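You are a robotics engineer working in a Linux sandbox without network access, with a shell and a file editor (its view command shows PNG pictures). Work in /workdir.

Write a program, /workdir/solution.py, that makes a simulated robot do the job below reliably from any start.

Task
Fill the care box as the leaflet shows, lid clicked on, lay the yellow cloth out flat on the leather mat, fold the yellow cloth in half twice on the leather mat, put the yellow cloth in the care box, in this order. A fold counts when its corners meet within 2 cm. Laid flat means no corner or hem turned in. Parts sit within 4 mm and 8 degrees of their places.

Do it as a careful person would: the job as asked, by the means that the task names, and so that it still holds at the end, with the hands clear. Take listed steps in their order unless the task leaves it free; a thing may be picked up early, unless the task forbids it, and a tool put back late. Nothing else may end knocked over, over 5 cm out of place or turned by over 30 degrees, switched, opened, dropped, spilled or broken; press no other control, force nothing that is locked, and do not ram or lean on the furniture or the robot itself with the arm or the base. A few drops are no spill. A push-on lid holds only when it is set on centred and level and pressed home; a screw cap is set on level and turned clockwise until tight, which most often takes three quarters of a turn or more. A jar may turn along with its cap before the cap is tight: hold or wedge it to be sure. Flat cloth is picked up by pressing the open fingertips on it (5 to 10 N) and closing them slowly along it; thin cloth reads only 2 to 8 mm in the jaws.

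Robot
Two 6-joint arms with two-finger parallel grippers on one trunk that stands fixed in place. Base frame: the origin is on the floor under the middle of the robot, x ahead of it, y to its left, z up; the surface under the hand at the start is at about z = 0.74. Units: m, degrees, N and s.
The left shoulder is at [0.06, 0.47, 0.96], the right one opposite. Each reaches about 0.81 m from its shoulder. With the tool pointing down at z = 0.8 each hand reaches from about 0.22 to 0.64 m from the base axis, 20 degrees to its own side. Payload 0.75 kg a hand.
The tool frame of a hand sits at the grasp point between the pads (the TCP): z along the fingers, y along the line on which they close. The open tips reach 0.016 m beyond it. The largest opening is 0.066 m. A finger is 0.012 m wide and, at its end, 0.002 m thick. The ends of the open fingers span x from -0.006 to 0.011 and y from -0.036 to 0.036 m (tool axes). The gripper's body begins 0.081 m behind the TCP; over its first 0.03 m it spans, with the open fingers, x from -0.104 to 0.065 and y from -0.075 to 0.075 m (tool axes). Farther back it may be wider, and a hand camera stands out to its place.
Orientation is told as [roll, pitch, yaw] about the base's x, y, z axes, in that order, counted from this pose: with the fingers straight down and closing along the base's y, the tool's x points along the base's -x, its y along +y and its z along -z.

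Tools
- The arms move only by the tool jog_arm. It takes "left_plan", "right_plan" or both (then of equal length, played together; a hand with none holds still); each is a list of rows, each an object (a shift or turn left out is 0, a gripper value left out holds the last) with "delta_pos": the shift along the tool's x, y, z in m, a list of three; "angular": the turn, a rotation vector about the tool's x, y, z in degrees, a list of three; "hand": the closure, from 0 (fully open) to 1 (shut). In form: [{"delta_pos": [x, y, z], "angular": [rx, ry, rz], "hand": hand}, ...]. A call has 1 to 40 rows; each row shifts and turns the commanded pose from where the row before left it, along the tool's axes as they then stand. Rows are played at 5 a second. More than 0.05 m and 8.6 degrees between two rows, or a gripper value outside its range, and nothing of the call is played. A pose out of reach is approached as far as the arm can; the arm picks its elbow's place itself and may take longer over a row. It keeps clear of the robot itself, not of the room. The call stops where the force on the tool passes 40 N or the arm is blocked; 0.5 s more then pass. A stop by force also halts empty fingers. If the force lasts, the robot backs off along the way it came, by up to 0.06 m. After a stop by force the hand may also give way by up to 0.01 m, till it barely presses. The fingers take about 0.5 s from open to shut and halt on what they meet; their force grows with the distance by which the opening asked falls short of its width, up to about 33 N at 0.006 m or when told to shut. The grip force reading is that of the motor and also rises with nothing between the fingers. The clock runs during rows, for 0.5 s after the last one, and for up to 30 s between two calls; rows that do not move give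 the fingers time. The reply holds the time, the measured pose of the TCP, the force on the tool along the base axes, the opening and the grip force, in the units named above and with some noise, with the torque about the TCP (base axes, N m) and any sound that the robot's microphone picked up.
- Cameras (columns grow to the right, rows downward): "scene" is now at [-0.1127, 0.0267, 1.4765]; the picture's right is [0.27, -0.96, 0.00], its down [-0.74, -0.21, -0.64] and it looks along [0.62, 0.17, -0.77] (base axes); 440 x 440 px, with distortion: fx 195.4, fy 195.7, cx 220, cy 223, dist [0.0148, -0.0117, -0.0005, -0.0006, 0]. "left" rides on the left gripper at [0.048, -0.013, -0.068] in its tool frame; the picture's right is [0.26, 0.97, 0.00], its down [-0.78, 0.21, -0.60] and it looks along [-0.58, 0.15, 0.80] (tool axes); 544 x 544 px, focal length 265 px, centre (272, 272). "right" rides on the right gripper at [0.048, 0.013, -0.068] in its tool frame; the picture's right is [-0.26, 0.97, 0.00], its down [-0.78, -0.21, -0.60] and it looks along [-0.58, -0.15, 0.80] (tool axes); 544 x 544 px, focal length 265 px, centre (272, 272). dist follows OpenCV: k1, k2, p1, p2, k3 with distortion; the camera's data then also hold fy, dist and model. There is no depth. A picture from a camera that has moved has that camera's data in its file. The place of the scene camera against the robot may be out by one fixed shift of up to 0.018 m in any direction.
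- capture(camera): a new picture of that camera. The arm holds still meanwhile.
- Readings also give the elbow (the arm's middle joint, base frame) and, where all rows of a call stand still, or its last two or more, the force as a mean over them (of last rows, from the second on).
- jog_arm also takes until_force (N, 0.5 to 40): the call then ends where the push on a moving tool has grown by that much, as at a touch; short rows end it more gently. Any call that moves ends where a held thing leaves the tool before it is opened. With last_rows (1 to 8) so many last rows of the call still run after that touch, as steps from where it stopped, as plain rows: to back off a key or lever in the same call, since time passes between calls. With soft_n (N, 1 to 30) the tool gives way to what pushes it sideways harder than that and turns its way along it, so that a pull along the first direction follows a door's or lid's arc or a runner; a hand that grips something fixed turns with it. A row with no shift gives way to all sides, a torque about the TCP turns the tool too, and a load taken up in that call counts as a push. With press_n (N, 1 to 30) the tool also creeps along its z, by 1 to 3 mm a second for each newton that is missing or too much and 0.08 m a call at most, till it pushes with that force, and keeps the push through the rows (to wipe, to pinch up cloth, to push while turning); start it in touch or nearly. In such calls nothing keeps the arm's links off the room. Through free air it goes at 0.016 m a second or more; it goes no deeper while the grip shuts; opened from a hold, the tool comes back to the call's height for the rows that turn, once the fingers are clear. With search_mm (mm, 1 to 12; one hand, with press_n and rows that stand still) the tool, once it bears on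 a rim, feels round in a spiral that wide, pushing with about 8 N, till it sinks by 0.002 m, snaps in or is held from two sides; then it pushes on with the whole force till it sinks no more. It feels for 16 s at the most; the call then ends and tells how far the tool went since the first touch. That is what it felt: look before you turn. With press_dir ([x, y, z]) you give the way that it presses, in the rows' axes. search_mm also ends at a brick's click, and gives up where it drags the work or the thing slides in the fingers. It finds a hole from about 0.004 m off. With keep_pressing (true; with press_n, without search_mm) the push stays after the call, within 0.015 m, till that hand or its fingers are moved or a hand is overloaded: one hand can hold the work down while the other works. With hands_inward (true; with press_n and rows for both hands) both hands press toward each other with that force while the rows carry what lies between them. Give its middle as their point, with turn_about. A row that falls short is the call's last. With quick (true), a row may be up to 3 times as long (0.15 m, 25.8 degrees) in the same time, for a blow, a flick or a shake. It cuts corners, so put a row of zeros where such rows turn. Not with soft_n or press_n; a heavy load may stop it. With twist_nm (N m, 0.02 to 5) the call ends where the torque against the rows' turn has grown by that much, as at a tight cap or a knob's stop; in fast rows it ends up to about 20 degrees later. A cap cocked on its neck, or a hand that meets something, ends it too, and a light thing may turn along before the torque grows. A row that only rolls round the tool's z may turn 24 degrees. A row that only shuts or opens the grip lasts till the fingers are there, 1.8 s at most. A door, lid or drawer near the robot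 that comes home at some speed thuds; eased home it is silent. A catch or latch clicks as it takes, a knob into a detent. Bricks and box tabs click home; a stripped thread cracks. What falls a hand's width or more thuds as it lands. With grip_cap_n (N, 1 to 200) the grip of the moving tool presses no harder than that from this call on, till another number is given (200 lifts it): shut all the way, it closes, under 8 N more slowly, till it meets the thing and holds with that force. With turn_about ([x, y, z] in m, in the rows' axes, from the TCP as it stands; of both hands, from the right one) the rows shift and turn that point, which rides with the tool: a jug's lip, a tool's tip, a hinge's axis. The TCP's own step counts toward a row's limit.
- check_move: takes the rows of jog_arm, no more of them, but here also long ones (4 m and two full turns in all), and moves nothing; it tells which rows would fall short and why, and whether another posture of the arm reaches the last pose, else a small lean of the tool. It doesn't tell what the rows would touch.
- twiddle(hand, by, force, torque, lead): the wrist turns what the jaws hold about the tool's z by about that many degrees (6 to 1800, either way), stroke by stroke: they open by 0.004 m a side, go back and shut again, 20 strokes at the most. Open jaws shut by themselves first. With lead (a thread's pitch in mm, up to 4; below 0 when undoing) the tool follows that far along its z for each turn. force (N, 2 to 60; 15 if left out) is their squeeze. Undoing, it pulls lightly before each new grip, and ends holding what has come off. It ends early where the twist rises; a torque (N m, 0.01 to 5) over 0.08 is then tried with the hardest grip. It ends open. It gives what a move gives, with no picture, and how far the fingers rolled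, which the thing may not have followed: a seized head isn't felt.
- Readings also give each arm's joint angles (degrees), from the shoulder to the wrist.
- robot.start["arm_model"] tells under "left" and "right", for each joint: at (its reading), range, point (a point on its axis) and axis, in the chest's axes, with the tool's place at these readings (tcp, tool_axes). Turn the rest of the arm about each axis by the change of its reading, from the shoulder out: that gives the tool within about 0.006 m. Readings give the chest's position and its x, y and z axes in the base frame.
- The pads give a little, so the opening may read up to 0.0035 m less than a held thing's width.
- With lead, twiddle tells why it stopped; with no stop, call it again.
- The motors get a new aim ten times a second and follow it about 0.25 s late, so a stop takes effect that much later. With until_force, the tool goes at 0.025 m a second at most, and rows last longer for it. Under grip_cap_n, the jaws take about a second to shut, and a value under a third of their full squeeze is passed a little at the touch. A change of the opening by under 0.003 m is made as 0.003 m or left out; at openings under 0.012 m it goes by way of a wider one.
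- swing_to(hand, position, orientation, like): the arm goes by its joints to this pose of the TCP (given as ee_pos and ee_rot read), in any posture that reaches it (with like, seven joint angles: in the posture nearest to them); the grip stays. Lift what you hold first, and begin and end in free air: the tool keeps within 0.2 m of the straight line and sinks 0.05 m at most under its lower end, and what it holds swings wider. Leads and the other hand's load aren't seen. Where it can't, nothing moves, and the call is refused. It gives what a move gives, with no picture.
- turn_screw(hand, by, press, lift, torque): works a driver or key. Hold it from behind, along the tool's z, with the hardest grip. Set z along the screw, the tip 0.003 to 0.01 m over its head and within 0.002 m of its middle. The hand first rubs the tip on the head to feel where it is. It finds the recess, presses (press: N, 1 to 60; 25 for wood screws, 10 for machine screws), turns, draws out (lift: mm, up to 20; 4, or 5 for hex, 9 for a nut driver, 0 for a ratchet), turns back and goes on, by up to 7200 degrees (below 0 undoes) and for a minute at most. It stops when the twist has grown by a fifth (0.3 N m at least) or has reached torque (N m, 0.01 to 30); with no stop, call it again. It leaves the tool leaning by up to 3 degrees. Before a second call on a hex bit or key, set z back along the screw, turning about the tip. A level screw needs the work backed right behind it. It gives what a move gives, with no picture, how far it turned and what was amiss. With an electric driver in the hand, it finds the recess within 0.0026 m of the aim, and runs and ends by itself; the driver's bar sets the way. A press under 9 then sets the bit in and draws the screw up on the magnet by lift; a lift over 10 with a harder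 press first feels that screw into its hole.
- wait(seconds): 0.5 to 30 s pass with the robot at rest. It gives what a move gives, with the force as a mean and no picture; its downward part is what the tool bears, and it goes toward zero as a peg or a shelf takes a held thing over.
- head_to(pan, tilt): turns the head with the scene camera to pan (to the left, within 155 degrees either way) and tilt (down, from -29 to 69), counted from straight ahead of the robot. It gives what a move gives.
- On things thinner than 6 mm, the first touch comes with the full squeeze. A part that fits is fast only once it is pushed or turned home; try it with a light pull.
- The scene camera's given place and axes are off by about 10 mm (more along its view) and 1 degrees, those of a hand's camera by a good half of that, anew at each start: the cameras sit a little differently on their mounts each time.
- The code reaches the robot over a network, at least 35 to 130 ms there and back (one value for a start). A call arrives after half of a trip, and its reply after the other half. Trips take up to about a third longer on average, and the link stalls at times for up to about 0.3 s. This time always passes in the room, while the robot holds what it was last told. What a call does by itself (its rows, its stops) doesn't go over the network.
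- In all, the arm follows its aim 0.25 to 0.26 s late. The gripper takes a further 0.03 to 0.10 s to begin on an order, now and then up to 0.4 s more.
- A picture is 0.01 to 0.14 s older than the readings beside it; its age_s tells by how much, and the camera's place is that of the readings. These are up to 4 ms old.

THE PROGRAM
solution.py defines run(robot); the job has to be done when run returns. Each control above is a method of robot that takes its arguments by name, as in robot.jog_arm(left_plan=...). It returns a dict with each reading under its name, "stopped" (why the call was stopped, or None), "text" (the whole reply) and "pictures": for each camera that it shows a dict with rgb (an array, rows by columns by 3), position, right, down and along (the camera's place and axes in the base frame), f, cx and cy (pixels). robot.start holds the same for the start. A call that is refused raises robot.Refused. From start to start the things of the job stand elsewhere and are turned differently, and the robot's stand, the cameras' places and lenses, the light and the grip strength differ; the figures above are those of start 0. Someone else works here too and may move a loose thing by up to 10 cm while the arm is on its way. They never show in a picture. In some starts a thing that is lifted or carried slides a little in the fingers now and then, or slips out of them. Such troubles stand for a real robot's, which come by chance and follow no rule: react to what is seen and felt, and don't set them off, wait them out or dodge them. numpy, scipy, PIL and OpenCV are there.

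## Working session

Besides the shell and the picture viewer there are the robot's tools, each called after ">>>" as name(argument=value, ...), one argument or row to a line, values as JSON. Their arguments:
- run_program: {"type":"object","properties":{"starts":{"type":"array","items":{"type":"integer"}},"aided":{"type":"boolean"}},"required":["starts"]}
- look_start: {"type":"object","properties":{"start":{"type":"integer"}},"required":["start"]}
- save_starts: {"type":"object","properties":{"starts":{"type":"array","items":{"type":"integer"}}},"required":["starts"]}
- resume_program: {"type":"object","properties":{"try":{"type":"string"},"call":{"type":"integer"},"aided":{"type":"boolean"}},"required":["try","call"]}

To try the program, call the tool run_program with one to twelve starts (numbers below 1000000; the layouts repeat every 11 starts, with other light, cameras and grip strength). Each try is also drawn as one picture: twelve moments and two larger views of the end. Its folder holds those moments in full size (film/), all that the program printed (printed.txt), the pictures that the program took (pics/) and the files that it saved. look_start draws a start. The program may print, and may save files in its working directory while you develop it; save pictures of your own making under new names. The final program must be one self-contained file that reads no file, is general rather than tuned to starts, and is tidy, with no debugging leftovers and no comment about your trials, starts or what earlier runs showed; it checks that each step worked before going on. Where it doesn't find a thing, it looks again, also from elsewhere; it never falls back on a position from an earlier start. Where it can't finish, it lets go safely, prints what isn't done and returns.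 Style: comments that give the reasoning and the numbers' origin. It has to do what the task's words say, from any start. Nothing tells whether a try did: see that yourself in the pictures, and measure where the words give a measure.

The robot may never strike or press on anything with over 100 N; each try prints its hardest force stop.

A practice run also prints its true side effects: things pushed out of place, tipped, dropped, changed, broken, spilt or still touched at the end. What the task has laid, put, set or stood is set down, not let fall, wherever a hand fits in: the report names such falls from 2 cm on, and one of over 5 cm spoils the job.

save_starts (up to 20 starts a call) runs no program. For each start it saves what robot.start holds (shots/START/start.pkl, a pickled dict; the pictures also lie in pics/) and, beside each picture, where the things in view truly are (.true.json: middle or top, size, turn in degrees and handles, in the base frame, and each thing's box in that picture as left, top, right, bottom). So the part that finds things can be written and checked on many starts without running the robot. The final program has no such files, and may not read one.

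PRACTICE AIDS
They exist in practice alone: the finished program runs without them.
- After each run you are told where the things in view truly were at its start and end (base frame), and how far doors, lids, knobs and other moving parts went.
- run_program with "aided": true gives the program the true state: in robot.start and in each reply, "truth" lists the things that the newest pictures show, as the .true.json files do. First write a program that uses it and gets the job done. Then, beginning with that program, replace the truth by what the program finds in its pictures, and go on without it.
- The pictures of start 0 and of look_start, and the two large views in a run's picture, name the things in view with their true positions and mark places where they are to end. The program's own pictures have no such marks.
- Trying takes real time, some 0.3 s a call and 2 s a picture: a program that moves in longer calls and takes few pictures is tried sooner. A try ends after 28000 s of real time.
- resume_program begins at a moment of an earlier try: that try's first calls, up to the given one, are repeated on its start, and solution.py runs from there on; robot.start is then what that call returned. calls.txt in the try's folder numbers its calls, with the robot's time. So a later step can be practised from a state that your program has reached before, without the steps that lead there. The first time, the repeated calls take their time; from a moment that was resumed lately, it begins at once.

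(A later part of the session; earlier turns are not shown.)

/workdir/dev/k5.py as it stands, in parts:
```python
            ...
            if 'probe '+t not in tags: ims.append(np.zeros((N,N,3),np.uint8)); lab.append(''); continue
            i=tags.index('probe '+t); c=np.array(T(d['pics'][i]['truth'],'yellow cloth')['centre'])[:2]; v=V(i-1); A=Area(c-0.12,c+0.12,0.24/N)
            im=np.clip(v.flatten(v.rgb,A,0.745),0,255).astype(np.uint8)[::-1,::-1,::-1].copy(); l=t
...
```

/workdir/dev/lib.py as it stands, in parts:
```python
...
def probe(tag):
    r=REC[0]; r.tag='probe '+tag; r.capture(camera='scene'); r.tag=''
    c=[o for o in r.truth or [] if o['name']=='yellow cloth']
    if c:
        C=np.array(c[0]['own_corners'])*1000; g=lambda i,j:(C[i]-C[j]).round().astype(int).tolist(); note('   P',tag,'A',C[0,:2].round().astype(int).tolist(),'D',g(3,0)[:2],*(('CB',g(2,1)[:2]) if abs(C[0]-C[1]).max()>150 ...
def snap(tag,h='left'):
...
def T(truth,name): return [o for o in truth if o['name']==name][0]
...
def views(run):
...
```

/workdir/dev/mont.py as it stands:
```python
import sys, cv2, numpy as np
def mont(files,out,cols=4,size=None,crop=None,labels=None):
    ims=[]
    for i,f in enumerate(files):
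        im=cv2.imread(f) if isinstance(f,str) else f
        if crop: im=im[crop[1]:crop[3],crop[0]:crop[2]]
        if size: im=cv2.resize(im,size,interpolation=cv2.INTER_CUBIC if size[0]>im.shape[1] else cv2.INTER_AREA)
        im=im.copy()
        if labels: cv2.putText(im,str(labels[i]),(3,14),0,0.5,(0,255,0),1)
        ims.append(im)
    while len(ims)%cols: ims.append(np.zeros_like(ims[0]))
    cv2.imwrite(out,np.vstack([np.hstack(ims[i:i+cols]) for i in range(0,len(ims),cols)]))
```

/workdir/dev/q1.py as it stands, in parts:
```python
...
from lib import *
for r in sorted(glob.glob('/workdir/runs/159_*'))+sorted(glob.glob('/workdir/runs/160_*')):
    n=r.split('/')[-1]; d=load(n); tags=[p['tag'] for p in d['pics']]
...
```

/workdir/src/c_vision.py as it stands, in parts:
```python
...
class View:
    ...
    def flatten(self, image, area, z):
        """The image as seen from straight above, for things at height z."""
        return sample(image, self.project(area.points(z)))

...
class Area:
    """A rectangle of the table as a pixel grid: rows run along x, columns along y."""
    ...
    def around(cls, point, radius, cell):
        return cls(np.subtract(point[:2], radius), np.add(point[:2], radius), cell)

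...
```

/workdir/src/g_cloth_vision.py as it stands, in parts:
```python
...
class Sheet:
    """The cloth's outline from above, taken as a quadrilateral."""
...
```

View /workdir/dev/m.png

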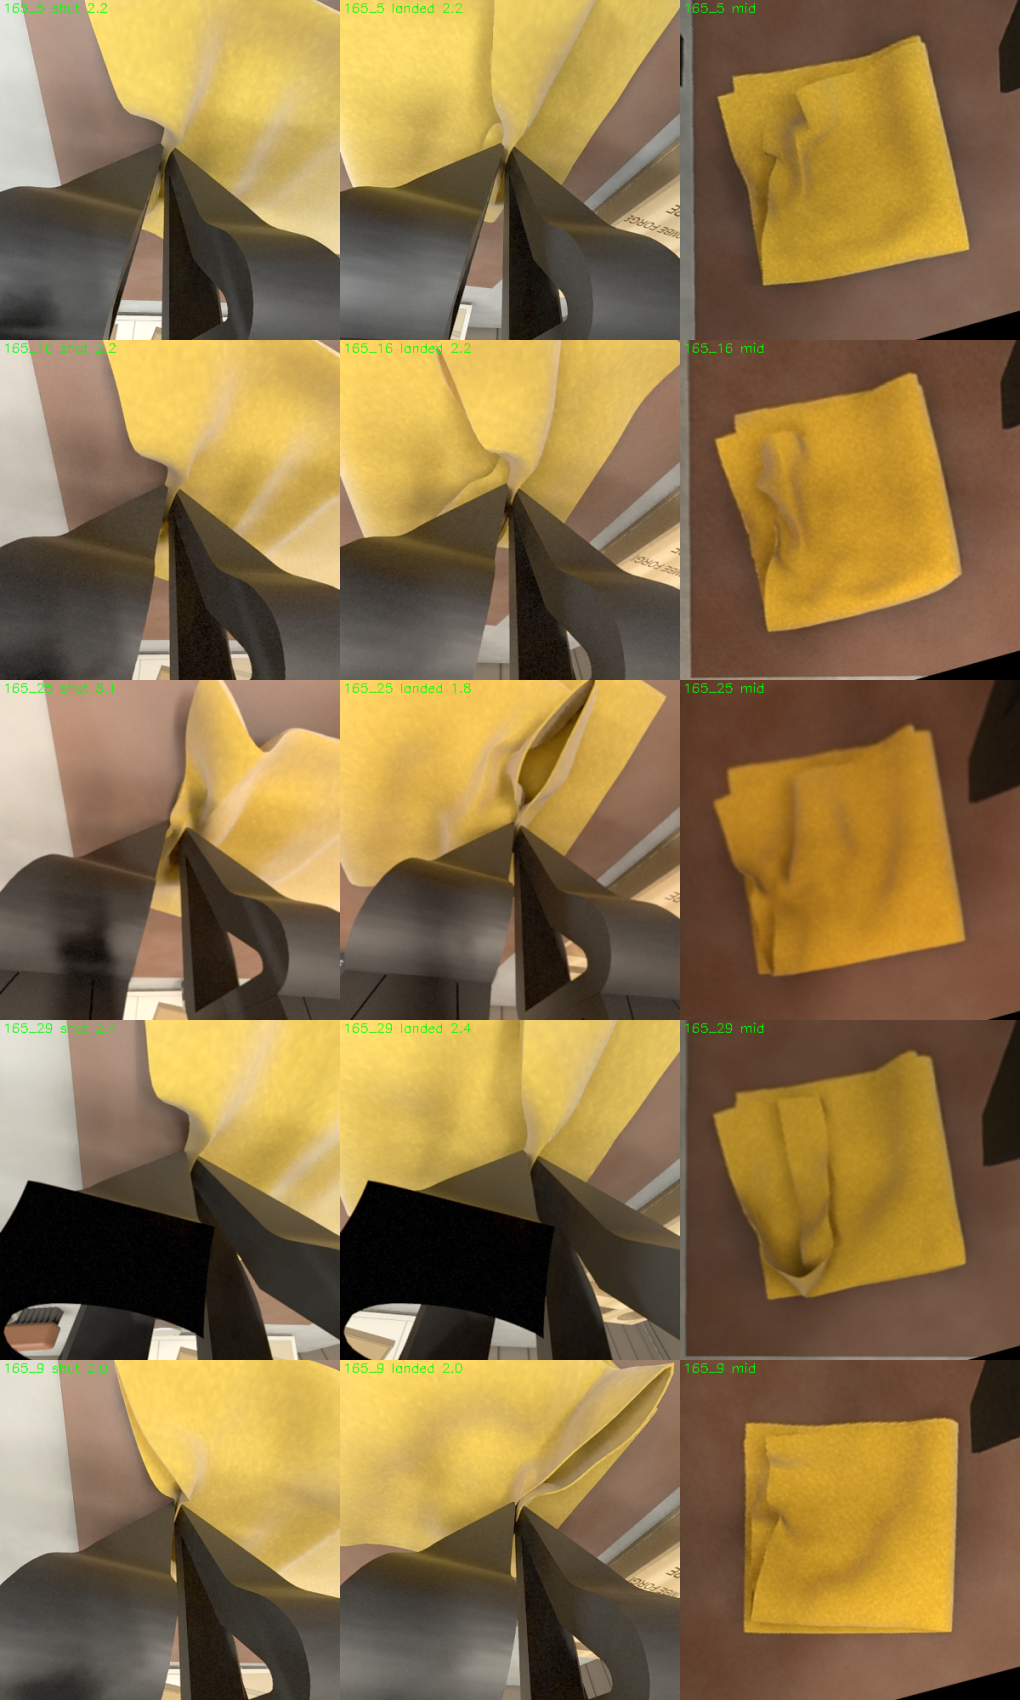

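```bash
cd /workdir; diff dev/i_cloth_159.py dev/i_cloth_160.py | cut -c1-190 | head -230
```

```text
4a5
> LEFT_PINCH_REACH = 0.7
8c9
< SLACK = 0.004
---
> SLACK = 0.004            # left in the hem between the hands, so that it is not torn out of them
19a21
>         self.shape = "heap"
69a72,75
>     def tipped(self, pose, inward, slope):
>         """The pose, rolled so that the outer one of the open fingers is the lower one."""
>         return at_tips(pose[0] + pose[1] @ PAD, rot(slope * np.cross(inward, UP)) @ pose[1])
> 
82,84c88,90
<         pos, axes = self.touching("left", at_height(edge, self.z + step / 2) + (opening / 2 - 0.005) * inward,
<                                   wrap(bearing(inward) + 90, 180))
<         self.seat("left", at_tips(pos + axes @ PAD, rot(step / opening * np.cross(inward, UP)) @ axes), opening, 0.0013, 7)
---
>         pose = self.touching("left", at_height(edge, self.z + step / 2) + (opening / 2 - 0.005) * inward,
>                              wrap(bearing(inward) + 90, 180))
>         self.seat("left", self.tipped(pose, inward, step / opening), opening, 0.0013, 7)
87a94,97
>     def give_up_grip(self, hand):
>         self.body.shift(hand, 0.035 * UP, step=0.015)
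>         self.body.set_opening([hand], MAX_OPEN, grip_cap_n=200)
> 
169,170c179,181
<     def rough_look(self, *free_hands):
<         self.body.park(*free_hands)
---
>     def rough_look(self, park=True):
>         if park:
>             self.body.park()
174c185
<         """The outline from two sides, so that the fingers hide none of it."""
---
>         """The outline from two sides or more, so that the fingers hide none of it."""
176,178c187,197
<         views = [self.eyes.look("left", target - [0.1 * distance, 0, 0], 1.14 * distance, -105, tilt=12),
<                  self.eyes.look("left", target, distance, 0, tilt=-4)]
<         return Sheet([view for view in views if view], Area.around(target, 0.6 * distance, 0.001), self.z + height)
---
>         views, area = [], Area.around(target, 0.6 * distance, 0.001)
>         for count, (nearer, farther, yaw, tilt) in enumerate(((0.1, 1.14, -95, 12), (0, 1, 0, -4), (0, 1.1, -45, 4))):
>             view = self.eyes.look("left", target - [nearer * distance, 0, 0], farther * distance, yaw, tilt=tilt)
>             views += [view] if view else []
>             sheet = Sheet(views, area, self.z + height) if count and views else None
>             if sheet and not sheet.hidden:
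>                 break
>             if count: note("   hidden")
>         if not sheet:
>             raise Miss("the cloth is not to be seen")
>         return sheet
210,213c229,235
<     def take(self, hand, place):
<         """Pinches a corner by the hem that is to be the cloth's side.  Returns the hand's yaw against that hem."""
<         body, arm = self.body, self.body.arms[hand]
<         for deeper, force in ((0.0, 8), (0.0, 10), (0.006, 14)):
---
>     def take(self, hand, place, slope=0.0, margin=0.0):
>         """Pinches a corner by the hem that is to be the cloth's side.  Returns the hand's yaw against that hem.
> 
>         `slope` is the cloth's rise from the corner inwards, and `margin` how far its top layer may be set back.
>         """
>         arm = self.body.arms[hand]
>         for attempt, (deeper, force) in enumerate(((0.0, 9), (0.0, 11), (0.006, 14))):
215c237,240
<             hems, place = corner.hems[::-1] if hand == "left" else corner.hems, corner.tip
---
>             hems = corner.hems[::-1] if hand == "left" else corner.hems
>             if attempt and norm(corner.tip - place) > 0.008:    # it went along with the finger that bore the load
>                 slope += 0.02 * np.sign((place - corner.tip) @ hems[0])
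>             place = corner.tip
218c243
<                 point = place + (GATHER / 2 + 0.007 + deeper) * along + (INSIDE + 0.003 + deeper) * across
---
>                 point = place + (GATHER / 2 + 0.007 + deeper + margin) * along + (INSIDE + 0.003 + deeper) * across
223c248
<                     if self.pinch(hand, pose, within=0.004, force=force):
---
>                     if self.pinch(hand, self.tipped(pose, along, slope), within=0.004, force=force):
225,226c250
<                     body.shift(hand, 0.03 * UP, step=0.015)
<                     body.set_opening([hand], MAX_OPEN, grip_cap_n=200)
---
>                     self.give_up_grip(hand)
227a252,253
>             else:
>                 break
234,239c260
<     def extreme(self, way, free_hand):
<         """The point of the cloth that lies farthest in some direction."""
<         outline = self.rough_look(free_hand).outline
<         return outline[(outline @ heading(way)).argmax()]
< 
<     def take_pair(self, left, right):
---
>     def take_pair(self, left, right, slope=0.0, margin=0.0):
243c264
<         yaws = {"left": self.take("left", left)}
---
>         yaws = {"left": self.take("left", left, slope, margin)}
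248,252c269,270
<                        {"left": at_tips(tips + 0.05 * UP + [0, 0.25 - norm(apart), 0], axes)})
<         return {"right": self.take("right", right), **yaws}
< 
<     def find_pair(self, tip):
<         """Gets hold of two neighbouring corners, however the cloth lies.
---
>                        {"left": at_tips(tips + [0.025, 0.26 - norm(apart), 0.05], axes)})
>         return {"right": self.take("right", right, 0.0, margin), **yaws}
254,264c272,294
<         Hung from any point, its lowest point is a corner.  Hung from a corner and trailed
<         onto the mat, it lies like a kite, whose side corners are that corner's neighbours.
<         """
<         body, end = self.body, self.middle + [-0.01, 0.11, 0]
<         if norm((tip - body.arms["left"].shoulder)[:2]) > 0.7:
<             body.park("left")
<             self.take("right", tip)
<             self.bring("right", (body.fingertips("right") + 0.04 * UP, attitude_parts(body.aim["right"][1])[0]),
<                        (end + [0.02, -0.26, 0.03], 0))
<             self.let_go(["right"], 0.03, 0.0)
<             tip = self.extreme(90, "right")
---
>     def draw_out(self, tip):
>         """Trails the cloth onto the mat by one of its tips, which lays other corners open."""
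>         body = self.body
>         hand = "left" if norm((tip - body.arms["left"].shoulder)[:2]) < LEFT_PINCH_REACH else "right"
>         body.park()
>         self.take(hand, tip)
>         tips, yaw = body.fingertips(hand), attitude_parts(body.aim[hand][1])[0]
>         if hand == "right":                     # just so far that the left hand reaches it
>             way = [tips + 0.04 * UP, at_height([np.clip(tips[0], 0.32, 0.42), min(tips[1] + 0.1, 0.0)], self.z + 0.02)]
>         else:
>             way = [tips + 0.2 * UP] + [self.middle + shift for shift in ([0.03, -0.14, 0.42], [0.03, -0.2, 0.36], [-0.08, 0.13, 0.025])]
>         self.bring(hand, *((point, yaw) for point in way))
>         self.let_go([hand], 0.03, 0.0)
>         self.shape = "heap"
> 
>     def get_pair(self):
>         """Gets hold of two neighbouring corners, however the cloth lies."""
>         sheet = self.rough_look()
>         note("rough", sheet.centre, round(sheet.share, 2), self.shape)
>         if self.shape == "strip" and 0.4 < sheet.share < 0.62:         # its open corners are turned to the robot
>             self.shape = "sheet"
>             sheet = self.turn_to(self.look(sheet.centre, 0.36, 0.001), self.middle, 180, 0)
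>             return self.take_pair(sheet.corners[3], sheet.corners[0], margin=np.clip(2 * sheet.sides[::2].max() - 0.29, 0, 0.03))
266,278c296,305
<             body.park("right")
<             yaw = self.take("left", tip)
<             self.bring("left", (body.fingertips("left") + 0.2 * UP, attitude_parts(body.aim["left"][1])[0]),
<                        *((end + [0, -behind, height], yaw - 45) for behind, height in ((0.32, 0.44), (0.39, 0.39), (0.02, 0.03), (0, 0.025))))
<             tip = self.extreme(-90, "right")
<             note("   line", round(norm(tip - end), 3))
<             probe("kite")
<             if norm(tip - end) > 0.33:          # the diagonal is 0.42, of which the pinch takes 0.04
<                 sides = [corner for corner in self.corners("right", end - [0.03, 0.23, 0])
<                          if 0.16 < norm(corner - end) < 0.3 and cross(corner - end, tip - end) > 0]
<                 if sides:
<                     return {"left": yaw, "right": self.take("right", sides[0])}
<             self.let_go(["left"], 0.03, 0.0)
---
>             tips = self.corners("right" if sheet.centre[1] < self.middle[1] - 0.16 else "left", sheet.centre)
>             # A folded cloth's outline has corners that are none of its own; a heap's or a spread one's has not.
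>             heaped = self.shape == "heap"
>             pairs = [(left, right) for left, right in zip(tips, tips[1:] + tips[:1]) if (heaped or sheet.share > 0.8)
>                      and (0.15 if heaped else 0.25) < norm(right - left) < 0.32 and -120 < bearing(right - left) < -10]
>             pair = min(pairs, key=lambda pair: pair[0][0] + pair[1][0], default=None)
>             if pair and norm((pair[0] - self.body.arms["left"].shoulder)[:2]) < LEFT_PINCH_REACH:
>                 return self.take_pair(*pair, slope=0.02 * heaped)
>             self.draw_out(pair[0] if pair else max(tips or sheet.corners, key=lambda tip: tip[0] + tip[1]))
>             sheet = self.rough_look()
295a323,327
>         self.shape, lying = "sheet", self.rough_look(park=False).share
>         note("   lying", round(lying, 2))
>         if lying < 0.25:                        # bunched up under the hands, it would slide off the table
>             self.carry(both(0.0, 0.08), both(0.12, 0.04))
>             raise Miss("the cloth did not open")
332c364,365
<         return sheet.is_rectangle(0.288, 0.288, 0.02) and sheet.angles.max() < 124 and sheet.share > 0.9
---
>         """Slight waves make the outline up to 0.015 smaller than the cloth; a turned-in corner takes 0.02 and more off a side."""
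>         return sheet.is_rectangle(0.288, 0.288, 0.014) and sheet.angles.max() < 120 and sheet.share > 0.93
334c367
<     def lay_out(self, heaped, rounds=10):
---
>     def lay_out(self):
336,337c369
<         direct, tried = 0, []
<         for _ in range(rounds):
---
>         for _ in range(6):
339,354c371
<                 sheet = self.rough_look()
<                 tips = self.corners("right" if sheet.centre[1] < self.middle[1] - 0.16 else "left", sheet.centre)
<                 note("rough", sheet.centre, round(sheet.share, 2))
<                 # A folded cloth's outline has corners that are none of its own; a heap's or a spread one's has not.
<                 pairs = [(left, right) for left, right in zip(tips, tips[1:] + tips[:1])
<                          if (0.15 if heaped else 0.26) < norm(right - left) < 0.32 and -120 < bearing(right - left) < -10]
<                 if pairs and direct < 2 and (heaped or sheet.share > 0.85):
<                     direct += 1
<                     yaws = self.take_pair(*min(pairs, key=lambda pair: pair[0][0] + pair[1][0]))
<                 else:
<                     fresh = [tip for tip in tips + list(sheet.corners) if all(norm(tip - other) > 0.02 for other in tried)]
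<                     tried.append(max(fresh[:len(tips)] or fresh or sheet.corners, key=lambda tip: tip[0] + tip[1]))
<                     direct = 0
<                     yaws = self.find_pair(tried[-1])
<                 heaped, tried = False, []
<                 self.spread(yaws)
---
>                 self.spread(self.get_pair())
357c374
<                 if sheet.share > 0.85:
---
>                 for _ in range(2 * (sheet.share > 0.85)):
430,431c447
<             body.shift(hand, 0.035 * UP, step=0.015)
<             body.set_opening([hand], MAX_OPEN, grip_cap_n=200)
---
>             self.give_up_grip(hand)
438a455
>         self.shape = "strip"
442c459,460
<         if not sheet.is_rectangle(0.48 * CLOTH_SIDE, CLOTH_SIDE, 0.022):
---
>         # Corners that miss each other by 0.02 make the strip 0.01 wider at that end.
>         if not (sheet.is_rectangle(0.143, 0.291, 0.016) and sheet.sides[0] < 0.149 and sheet.sides[2] < 0.154 and sheet.share < 0.502):
458,466c476,488
<     def left_edge(self, point, left):
<         """The cloth's left edge beside the left hand, as a point and its turn from what is expected."""
```

```bash
cd /workdir; sed -n '/def left_edge/,/def is_packet/p' dev/i_cloth_159.py | grep -v 'probe\|snap'; cat > dev/q5.py <<'E'
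import sys; sys.path.insert(0,'/workdir/dev')
from lib import *
ims=[];lab=[]
for n in '159_start3 159_start9 159_start0 159_start12 165_start27 165_start5'.split():
    d,V=views(n); tags=[p['tag'] for p in d['pics']]
    for t in ('shut','landed'):
        i=tags.index('probe '+t); v=V(i); A=Area((0.25,0.1),(0.53,0.38),0.001)
        ims.append(np.clip(v.flatten(v.rgb,A,0.745),0,255).astype(np.uint8)[::-1,::-1,::-1].copy()); lab.append(n+t)
mont(ims,'/workdir/dev/m.png',cols=4,size=(280,280),labels=lab)
E
python3 dev/q5.py; cat src/g_cloth_vision.py
```

```text
    def left_edge(self, point, left):
        """The cloth's left edge beside the left hand, as a point and its turn from what is expected."""
        view, across = self.eyes.shoot("left"), np.arange(-0.02, 0.03, 0.0005)
        found = []
        for along in np.arange(-0.05, 0.025, 0.005):
            line = point + along * np.cross(left, UP) + np.outer(across, left)
            cloth, mat = (sample(view.mask(name), view.project(line)) > 0.5 for name in ("cloth", "reddish"))
            edges = np.flatnonzero(cloth[:-10] & ~cloth[1:-9] & mat[10:])
            found += [(along, across[edge]) for edge in edges[:1]]
        if len(found) < 8:
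            return 0.0, 0.0
        slope, shift = np.polyfit(*np.transpose(found), 1)
        return shift, np.degrees(slope)

    def fold_twice(self, sheet):
        """Takes both layers at the right end and lays them on the left end."""
        body, left, ahead = self.body, sheet.left, sheet.ahead
        if not self.plough(sheet.edge(sheet.corners[1] - 0.07 * ahead, -left), left, 0.0035, 0.05):
            raise Miss("the cloth's end was not gripped")
        start, axes = body.fingertips("left"), body.pose("left")[1]
        end = sheet.edge(sheet.corners[2] - 0.067 * ahead, left)
        goal = end - 0.042 * left + 0.016 * UP

        def on_arc(t, lean):
            tips = start + (goal - start) * (1 - np.cos(np.pi * t)) / 2 + 0.08 * np.sin(np.pi * t) * UP
            turned = rot(-np.radians(lean) * ahead) @ axes
            return {"left": (tips - TIP * turned[:, 2], turned)}

        # The lean in mid-air tips the loose corners over to the proper side.
        self.carry(*(on_arc(t, np.interp(t, [0, 0.45, 0.6], [0, 45, 0])) for t in np.linspace(0.05, 1, 20)), step=0.015)
        body.settle("left", within=0.002, tries=2)
        # The lower half may have been dragged along, turning about the near end of the new fold.
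        shift, turn = self.left_edge(end, left)
        note("   EDGE", round(1000 * shift, 1), round(turn, 1))
        goal = goal + shift * left - np.radians(turn) * 0.1 * ahead
        left, ahead, axes = (about_z(turn) @ way for way in (left, ahead, axes))
        self.carry(on_arc(1, 0), on_arc(1, 49), step=0.01)
        self.unhand("left", left)
        sheet = self.look(sheet.centre + 0.07 * left, 0.28, 0.004)
        tell("laid", sheet)
        sheet = self.smooth(sheet)
        tell("twice", sheet)
        if not sheet.is_rectangle(0.49 * CLOTH_SIDE, 0.49 * CLOTH_SIDE, 0.018):
            raise Miss("the second fold is uneven")
        return sheet

    def fold(self):
        for attempt in range(6):
            try:
                return self.fold_twice(self.fold_once(self.lay_out(heaped=attempt == 0)))
            except Miss as miss:
                self.recover(miss)
        raise Trouble("the cloth is not folded")

    # -- into the box ------------------------------------------------------------
    def stow(self, sheet):
        """Drags the cloth into the tray by its first fold: held at any other edge, its layers shift."""
        tray = placed(self.eyes.find_box(), [*TRAY, BOX_FLOOR - BOX_HEIGHT])
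        place = np.array([tray[0], self.middle[1] + 0.03, sheet.centre[2]])
        sheet = self.turn_to(sheet, place, -90, 0)
        edge = sheet.edge(sheet.centre, sheet.left)
        ok = self.plough(edge, -sheet.left, 0.003, 0.045)
        if not ok:
            raise Miss("the folded cloth was not gripped")
        way = [[tray[0], edge[1] + 0.02, self.z + 0.042], tray + [0, -0.09, 0.04], tray + [0, -0.02, 0.035], tray + [0, 0.045, 0.017]]
        for point in way:
            self.carry({"left": at_tips(point, attitude(0))}, step=0.015)
        self.let_go(["left"], 0.03, 0.0)
        for _ in range(3):
            sheet = self.look(tray, 0.28, tray[2] - self.z + 0.005)
            tell("stowed", sheet)
            gap = at_height(tray - sheet.centre, 0)
            if norm(gap) < 0.012:
                break
            start = sheet.centre + 0.03 * unit(gap)
            self.slide(start, start + gap, -90)
# ----------------------------------------------------------------------------
# Seeing the cloth
# ----------------------------------------------------------------------------
CLOTH_SIDE = 0.298
CORNER_WAYS = np.array([[-1, -1, 0], [1, -1, 0], [1, 1, 0], [-1, 1, 0]])     # near right, far right, far left, near left


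class Corner:
    """A tip of the cloth's outline, the directions of its two hems, anticlockwise, and whether it is sharp and square."""

    def __init__(self, tip, hems, z, square):
        self.tip, self.hems, self.square = at_height(tip, z), [at_height(hem, 0) for hem in hems], square


def outlines(mask, area):
    """The outlines of a mask's patches, anticlockwise, a point to the millimetre."""
    found = []
    for contour in cv2.findContours(np.uint8(mask > 0.5), cv2.RETR_EXTERNAL, cv2.CHAIN_APPROX_NONE)[0]:
        if cv2.contourArea(contour) * area.cell ** 2 > 0.03 ** 2:
            cols, rows = contour[::-1, 0].T
            points = ndimage.gaussian_filter1d(area.place(rows, cols), 1.0, axis=0, mode="wrap")
            run = np.r_[0, np.cumsum(np.linalg.norm(np.diff(points, axis=0), axis=1))]
            along = np.arange(0, run[-1], 0.001)
            points = np.stack([np.interp(along, run, points[:, i]) for i in (0, 1)], 1)
            found.append(points if cv2.contourArea(np.float32(points), oriented=True) > 0 else points[::-1])
    return found


def cross(a, b):
    return a[..., 0] * b[..., 1] - a[..., 1] * b[..., 0]


def inner_angles(points, arm):
    """The angle at each point of an outline, between the points `arm` millimetres before and after it."""
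    ahead, behind = np.roll(points, -arm, 0) - points, np.roll(points, arm, 0) - points
    return np.degrees(np.arctan2(cross(ahead, behind), (ahead * behind).sum(1))) % 360


def seen_corners(view, area, z):
    """The tips of the cloth's outline."""
    corners = []
    hidden = view.flatten(view.mask("dark") * (1 - view.mask("cloth")) - 1, area, z) > -0.5
    hidden = cv2.dilate(cv2.morphologyEx(np.uint8(hidden), cv2.MORPH_OPEN, np.ones((7, 7))), np.ones((7, 7)))
    for points in outlines(view.flatten(view.mask("cloth"), area, z), area):
        seen = area.look_up(hidden, points) == 0
        angle = inner_angles(points, 14)
        for i in np.flatnonzero((angle == ndimage.minimum_filter1d(angle, 21, mode="wrap")) & (angle < 155)):
            if not seen[np.arange(i - 16, i + 17) % len(points)].all():
                continue
            lines, lengths = [], []
            for way in (1, -1):
                side = points[(i + way * np.arange(3, 40)) % len(points)]
                middle = side[:20].mean(0)
                along = np.linalg.svd(side[:20] - middle)[2][0]
                along *= np.sign(along @ (middle - points[i]))
                astray = abs(cross(along, side - middle)) > 0.001 + 0.00012 * np.arange(len(side))
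                lengths.append(0.003 + 0.001 * np.argmax(np.r_[astray, True]))
                lines.append((middle, along))
            (p, a), (q, b) = lines
            between = np.degrees(np.arctan2(cross(a, b), a @ b))
            tip = p + a * cross(q - p, b) / (cross(a, b) or 1.0)
            if min(lengths) > 0.018 and 55 < between < 120 and norm(tip - points[i]) < 0.004:
                corners.append(Corner(tip, [a, b], z, True))
            else:
                corners.append(Corner(points[i], [heading(bearing(a + b) + turn) for turn in (-40, 40)], z, False))
    return corners


class Sheet:
    """The cloth's outline from above, taken as a quadrilateral."""

    def __init__(self, views, area, z):
        if not views:
            raise Miss("the cloth is not to be seen")
        weights = [cv2.erode(view.shows(area, z), np.ones((9, 9))) for view in views]
        mask = sum(w * view.flatten(view.mask("cloth"), area, z) for w, view in zip(weights, views))
        patches = outlines(cv2.GaussianBlur(mask / (sum(weights) + 1e-6), (0, 0), 1.0), area)
        if not patches:
            raise Miss("the cloth is not to be seen")
        flat = np.float32(max(patches, key=len))
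        self.outline = np.c_[flat, np.full(len(flat), z)]
        self.hidden = (area.look_up(cv2.erode(sum(weights), np.ones((7, 7))), flat) < 0.5).any()
        moments = cv2.moments(flat * 1000)
        self.share = moments["m00"] / (1000 * CLOTH_SIDE) ** 2          # of the whole cloth's area
        self.centre = np.array([moments["m10"] / moments["m00"] / 1000, moments["m01"] / moments["m00"] / 1000, z])
        self.yaw = wrap(cv2.minAreaRect(flat * 1000)[2], 90)
        self.ahead, self.left = heading(self.yaw), heading(self.yaw + 90)
        farthest = (self.outline @ about_z(self.yaw) @ CORNER_WAYS.T).argmax(0)
        self.corners, self.angles = self.outline[farthest], inner_angles(flat, 25)[farthest]
        self.sides = np.linalg.norm(np.roll(self.corners, -1, 0) - self.corners, axis=1)
        self.diagonals = np.linalg.norm(self.corners[:2] - self.corners[2:], axis=1)

    def is_rectangle(self, depth, width, within):
        return (abs(self.sides - [depth, width, depth, width]).max() < within
                and abs(self.diagonals - np.hypot(depth, width)).max() < 1.2 * within)

    def edge(self, point, outward):
        """Where the line through a point leaves the outline, in the direction `outward`."""
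        near = self.outline[abs(cross(outward, self.outline - point)) < 0.006]
        beyond = (near - point) @ outward
        if not len(near):
            raise Miss("the cloth is out of shape")
        return at_height(point, self.centre[2]) + outward * np.median(beyond[beyond > beyond.max() - 0.01])
```

View /workdir/dev/m.png

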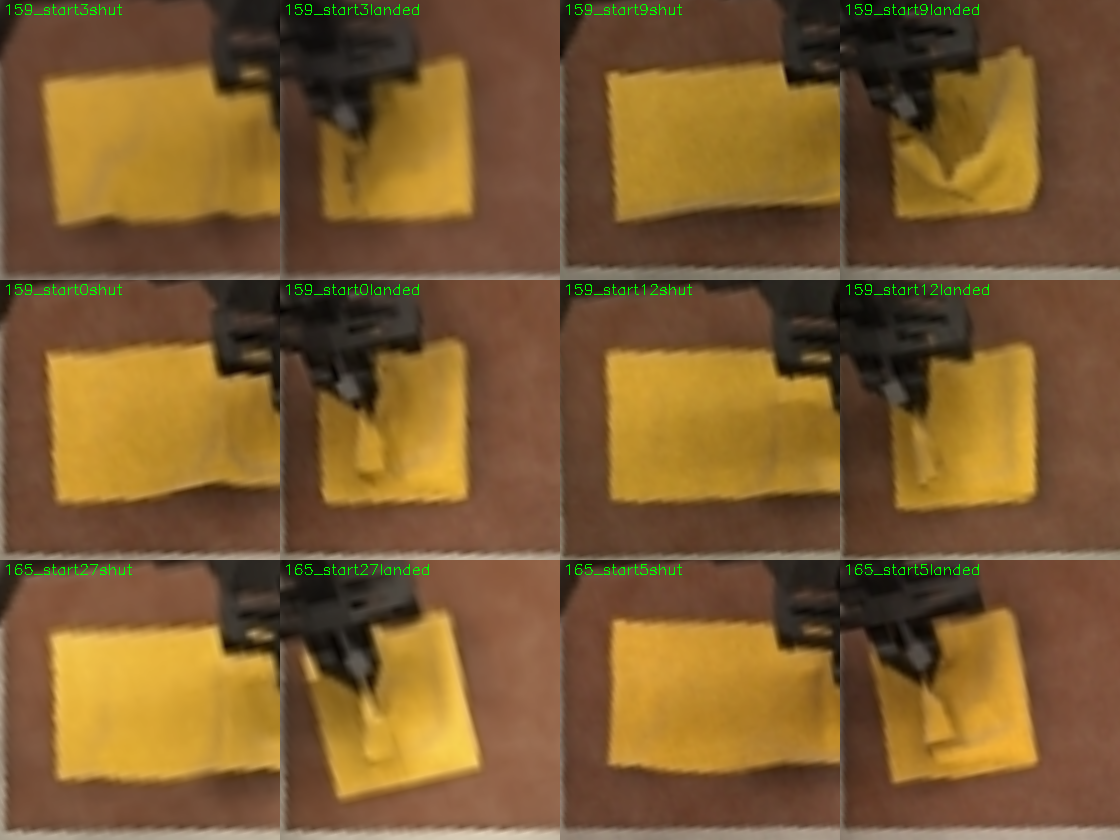

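```bash
cd /workdir; cat > dev/q6.py <<'E'
import sys; sys.path.insert(0,'/workdir/dev')
from lib import *
for r in sorted(glob.glob('/workdir/runs/159_*')+glob.glob('/workdir/runs/160_*')+glob.glob('/workdir/runs/165_*')):
    n=r.split('/')[-1]; d,V=views(n); tags=[p['tag'] for p in d['pics']]
    if 'probe landed' not in tags: continue
    out=[];tr=[]
    for t in ('shut','landed'):
        i=tags.index('probe '+t); v=V(i); C=np.array(T(d['pics'][i]['truth'],'yellow cloth')['own_corners']); tr.append((C[0]+C[3])/2)
        if t=='shut': c=C[0]-[0.14,0,0]
        try: o=Sheet([v],Area.around(c,0.06,0.001),0.743).outline
        except Miss: o=np.zeros((2,3))
        s=o@np.array([-1,1,0]); out.append(o[s>s.max()-0.004].mean(0))
    print(n,(1000*(out[1]-out[0])[:2]).round(1),(1000*(tr[1]-tr[0])[:2]).round(1))
E
python3 dev/q6.py; python3 dev/k5.py 160_start23,160_start25,160_start26,160_start31,159_start11,159_start8,159_start3,159_start2 Wshut,Wlanded,mid 6 300
```

```text
159_start0 [-1.8 13.6] [-0.5  9.5]
159_start10 [-7.8  0.3] [ 0. -4.]
159_start11 [-4.3  5.3] [2.5 4.5]
159_start12 [-8.5 -4.6] [-9.   1.5]
159_start16 [-5.2 14.3] [-1.5 13. ]
159_start2 [-6.3 17.4] [-5. 13.]
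159_start3 [ 1.7 11.9] [11.  4.]
159_start5 [-0.1 17.6] [3.  9.5]
159_start6 [-12.5  13.1] [-8. 13.]
159_start8 [-10.8   0.1] [-5.  6.]
159_start9 [1.6 1.9] [6. 1.]
160_start22 [-3.4 -6.3] [-6.   4.5]
160_start23 [-3.4 -5.7] [-1.5 -4.5]
160_start25 [0.1 5.4] [2.5 1. ]
160_start26 [-6.   3.1] [-3.5  5.5]
160_start28 [-16.    8.6] [-11.5  16.5]
160_start29 [-333.9  -95.9] [-20.5 179.5]
160_start31 [-2.8 10.8] [-2.  8.]
160_start33 [-10.7  11.6] [-11.  15.]
165_start16 [-13.2   7.1] [-12.5  21.5]
165_start2 [-2.1  1.8] [1.5 3. ]
165_start23 [-17.4   2.4] [-16.  12.]
165_start25 [-4.3 -5.7] [-8.5 14.5]
165_start26 [-4.4 -7.4] [-5.  4.]
165_start27 [-17.9   4.1] [-20.5  28. ]
165_start29 [-7.8  6.8] [-7.5 21. ]
165_start31 [-2.2 -0.8] [ 0. 14.]
165_start32 [-17.7   4.7] [-12.5  20. ]
165_start5 [-15.4   0.6] [-18.  23.]
165_start9 [3.9 5.4] [5.5 0. ]
```

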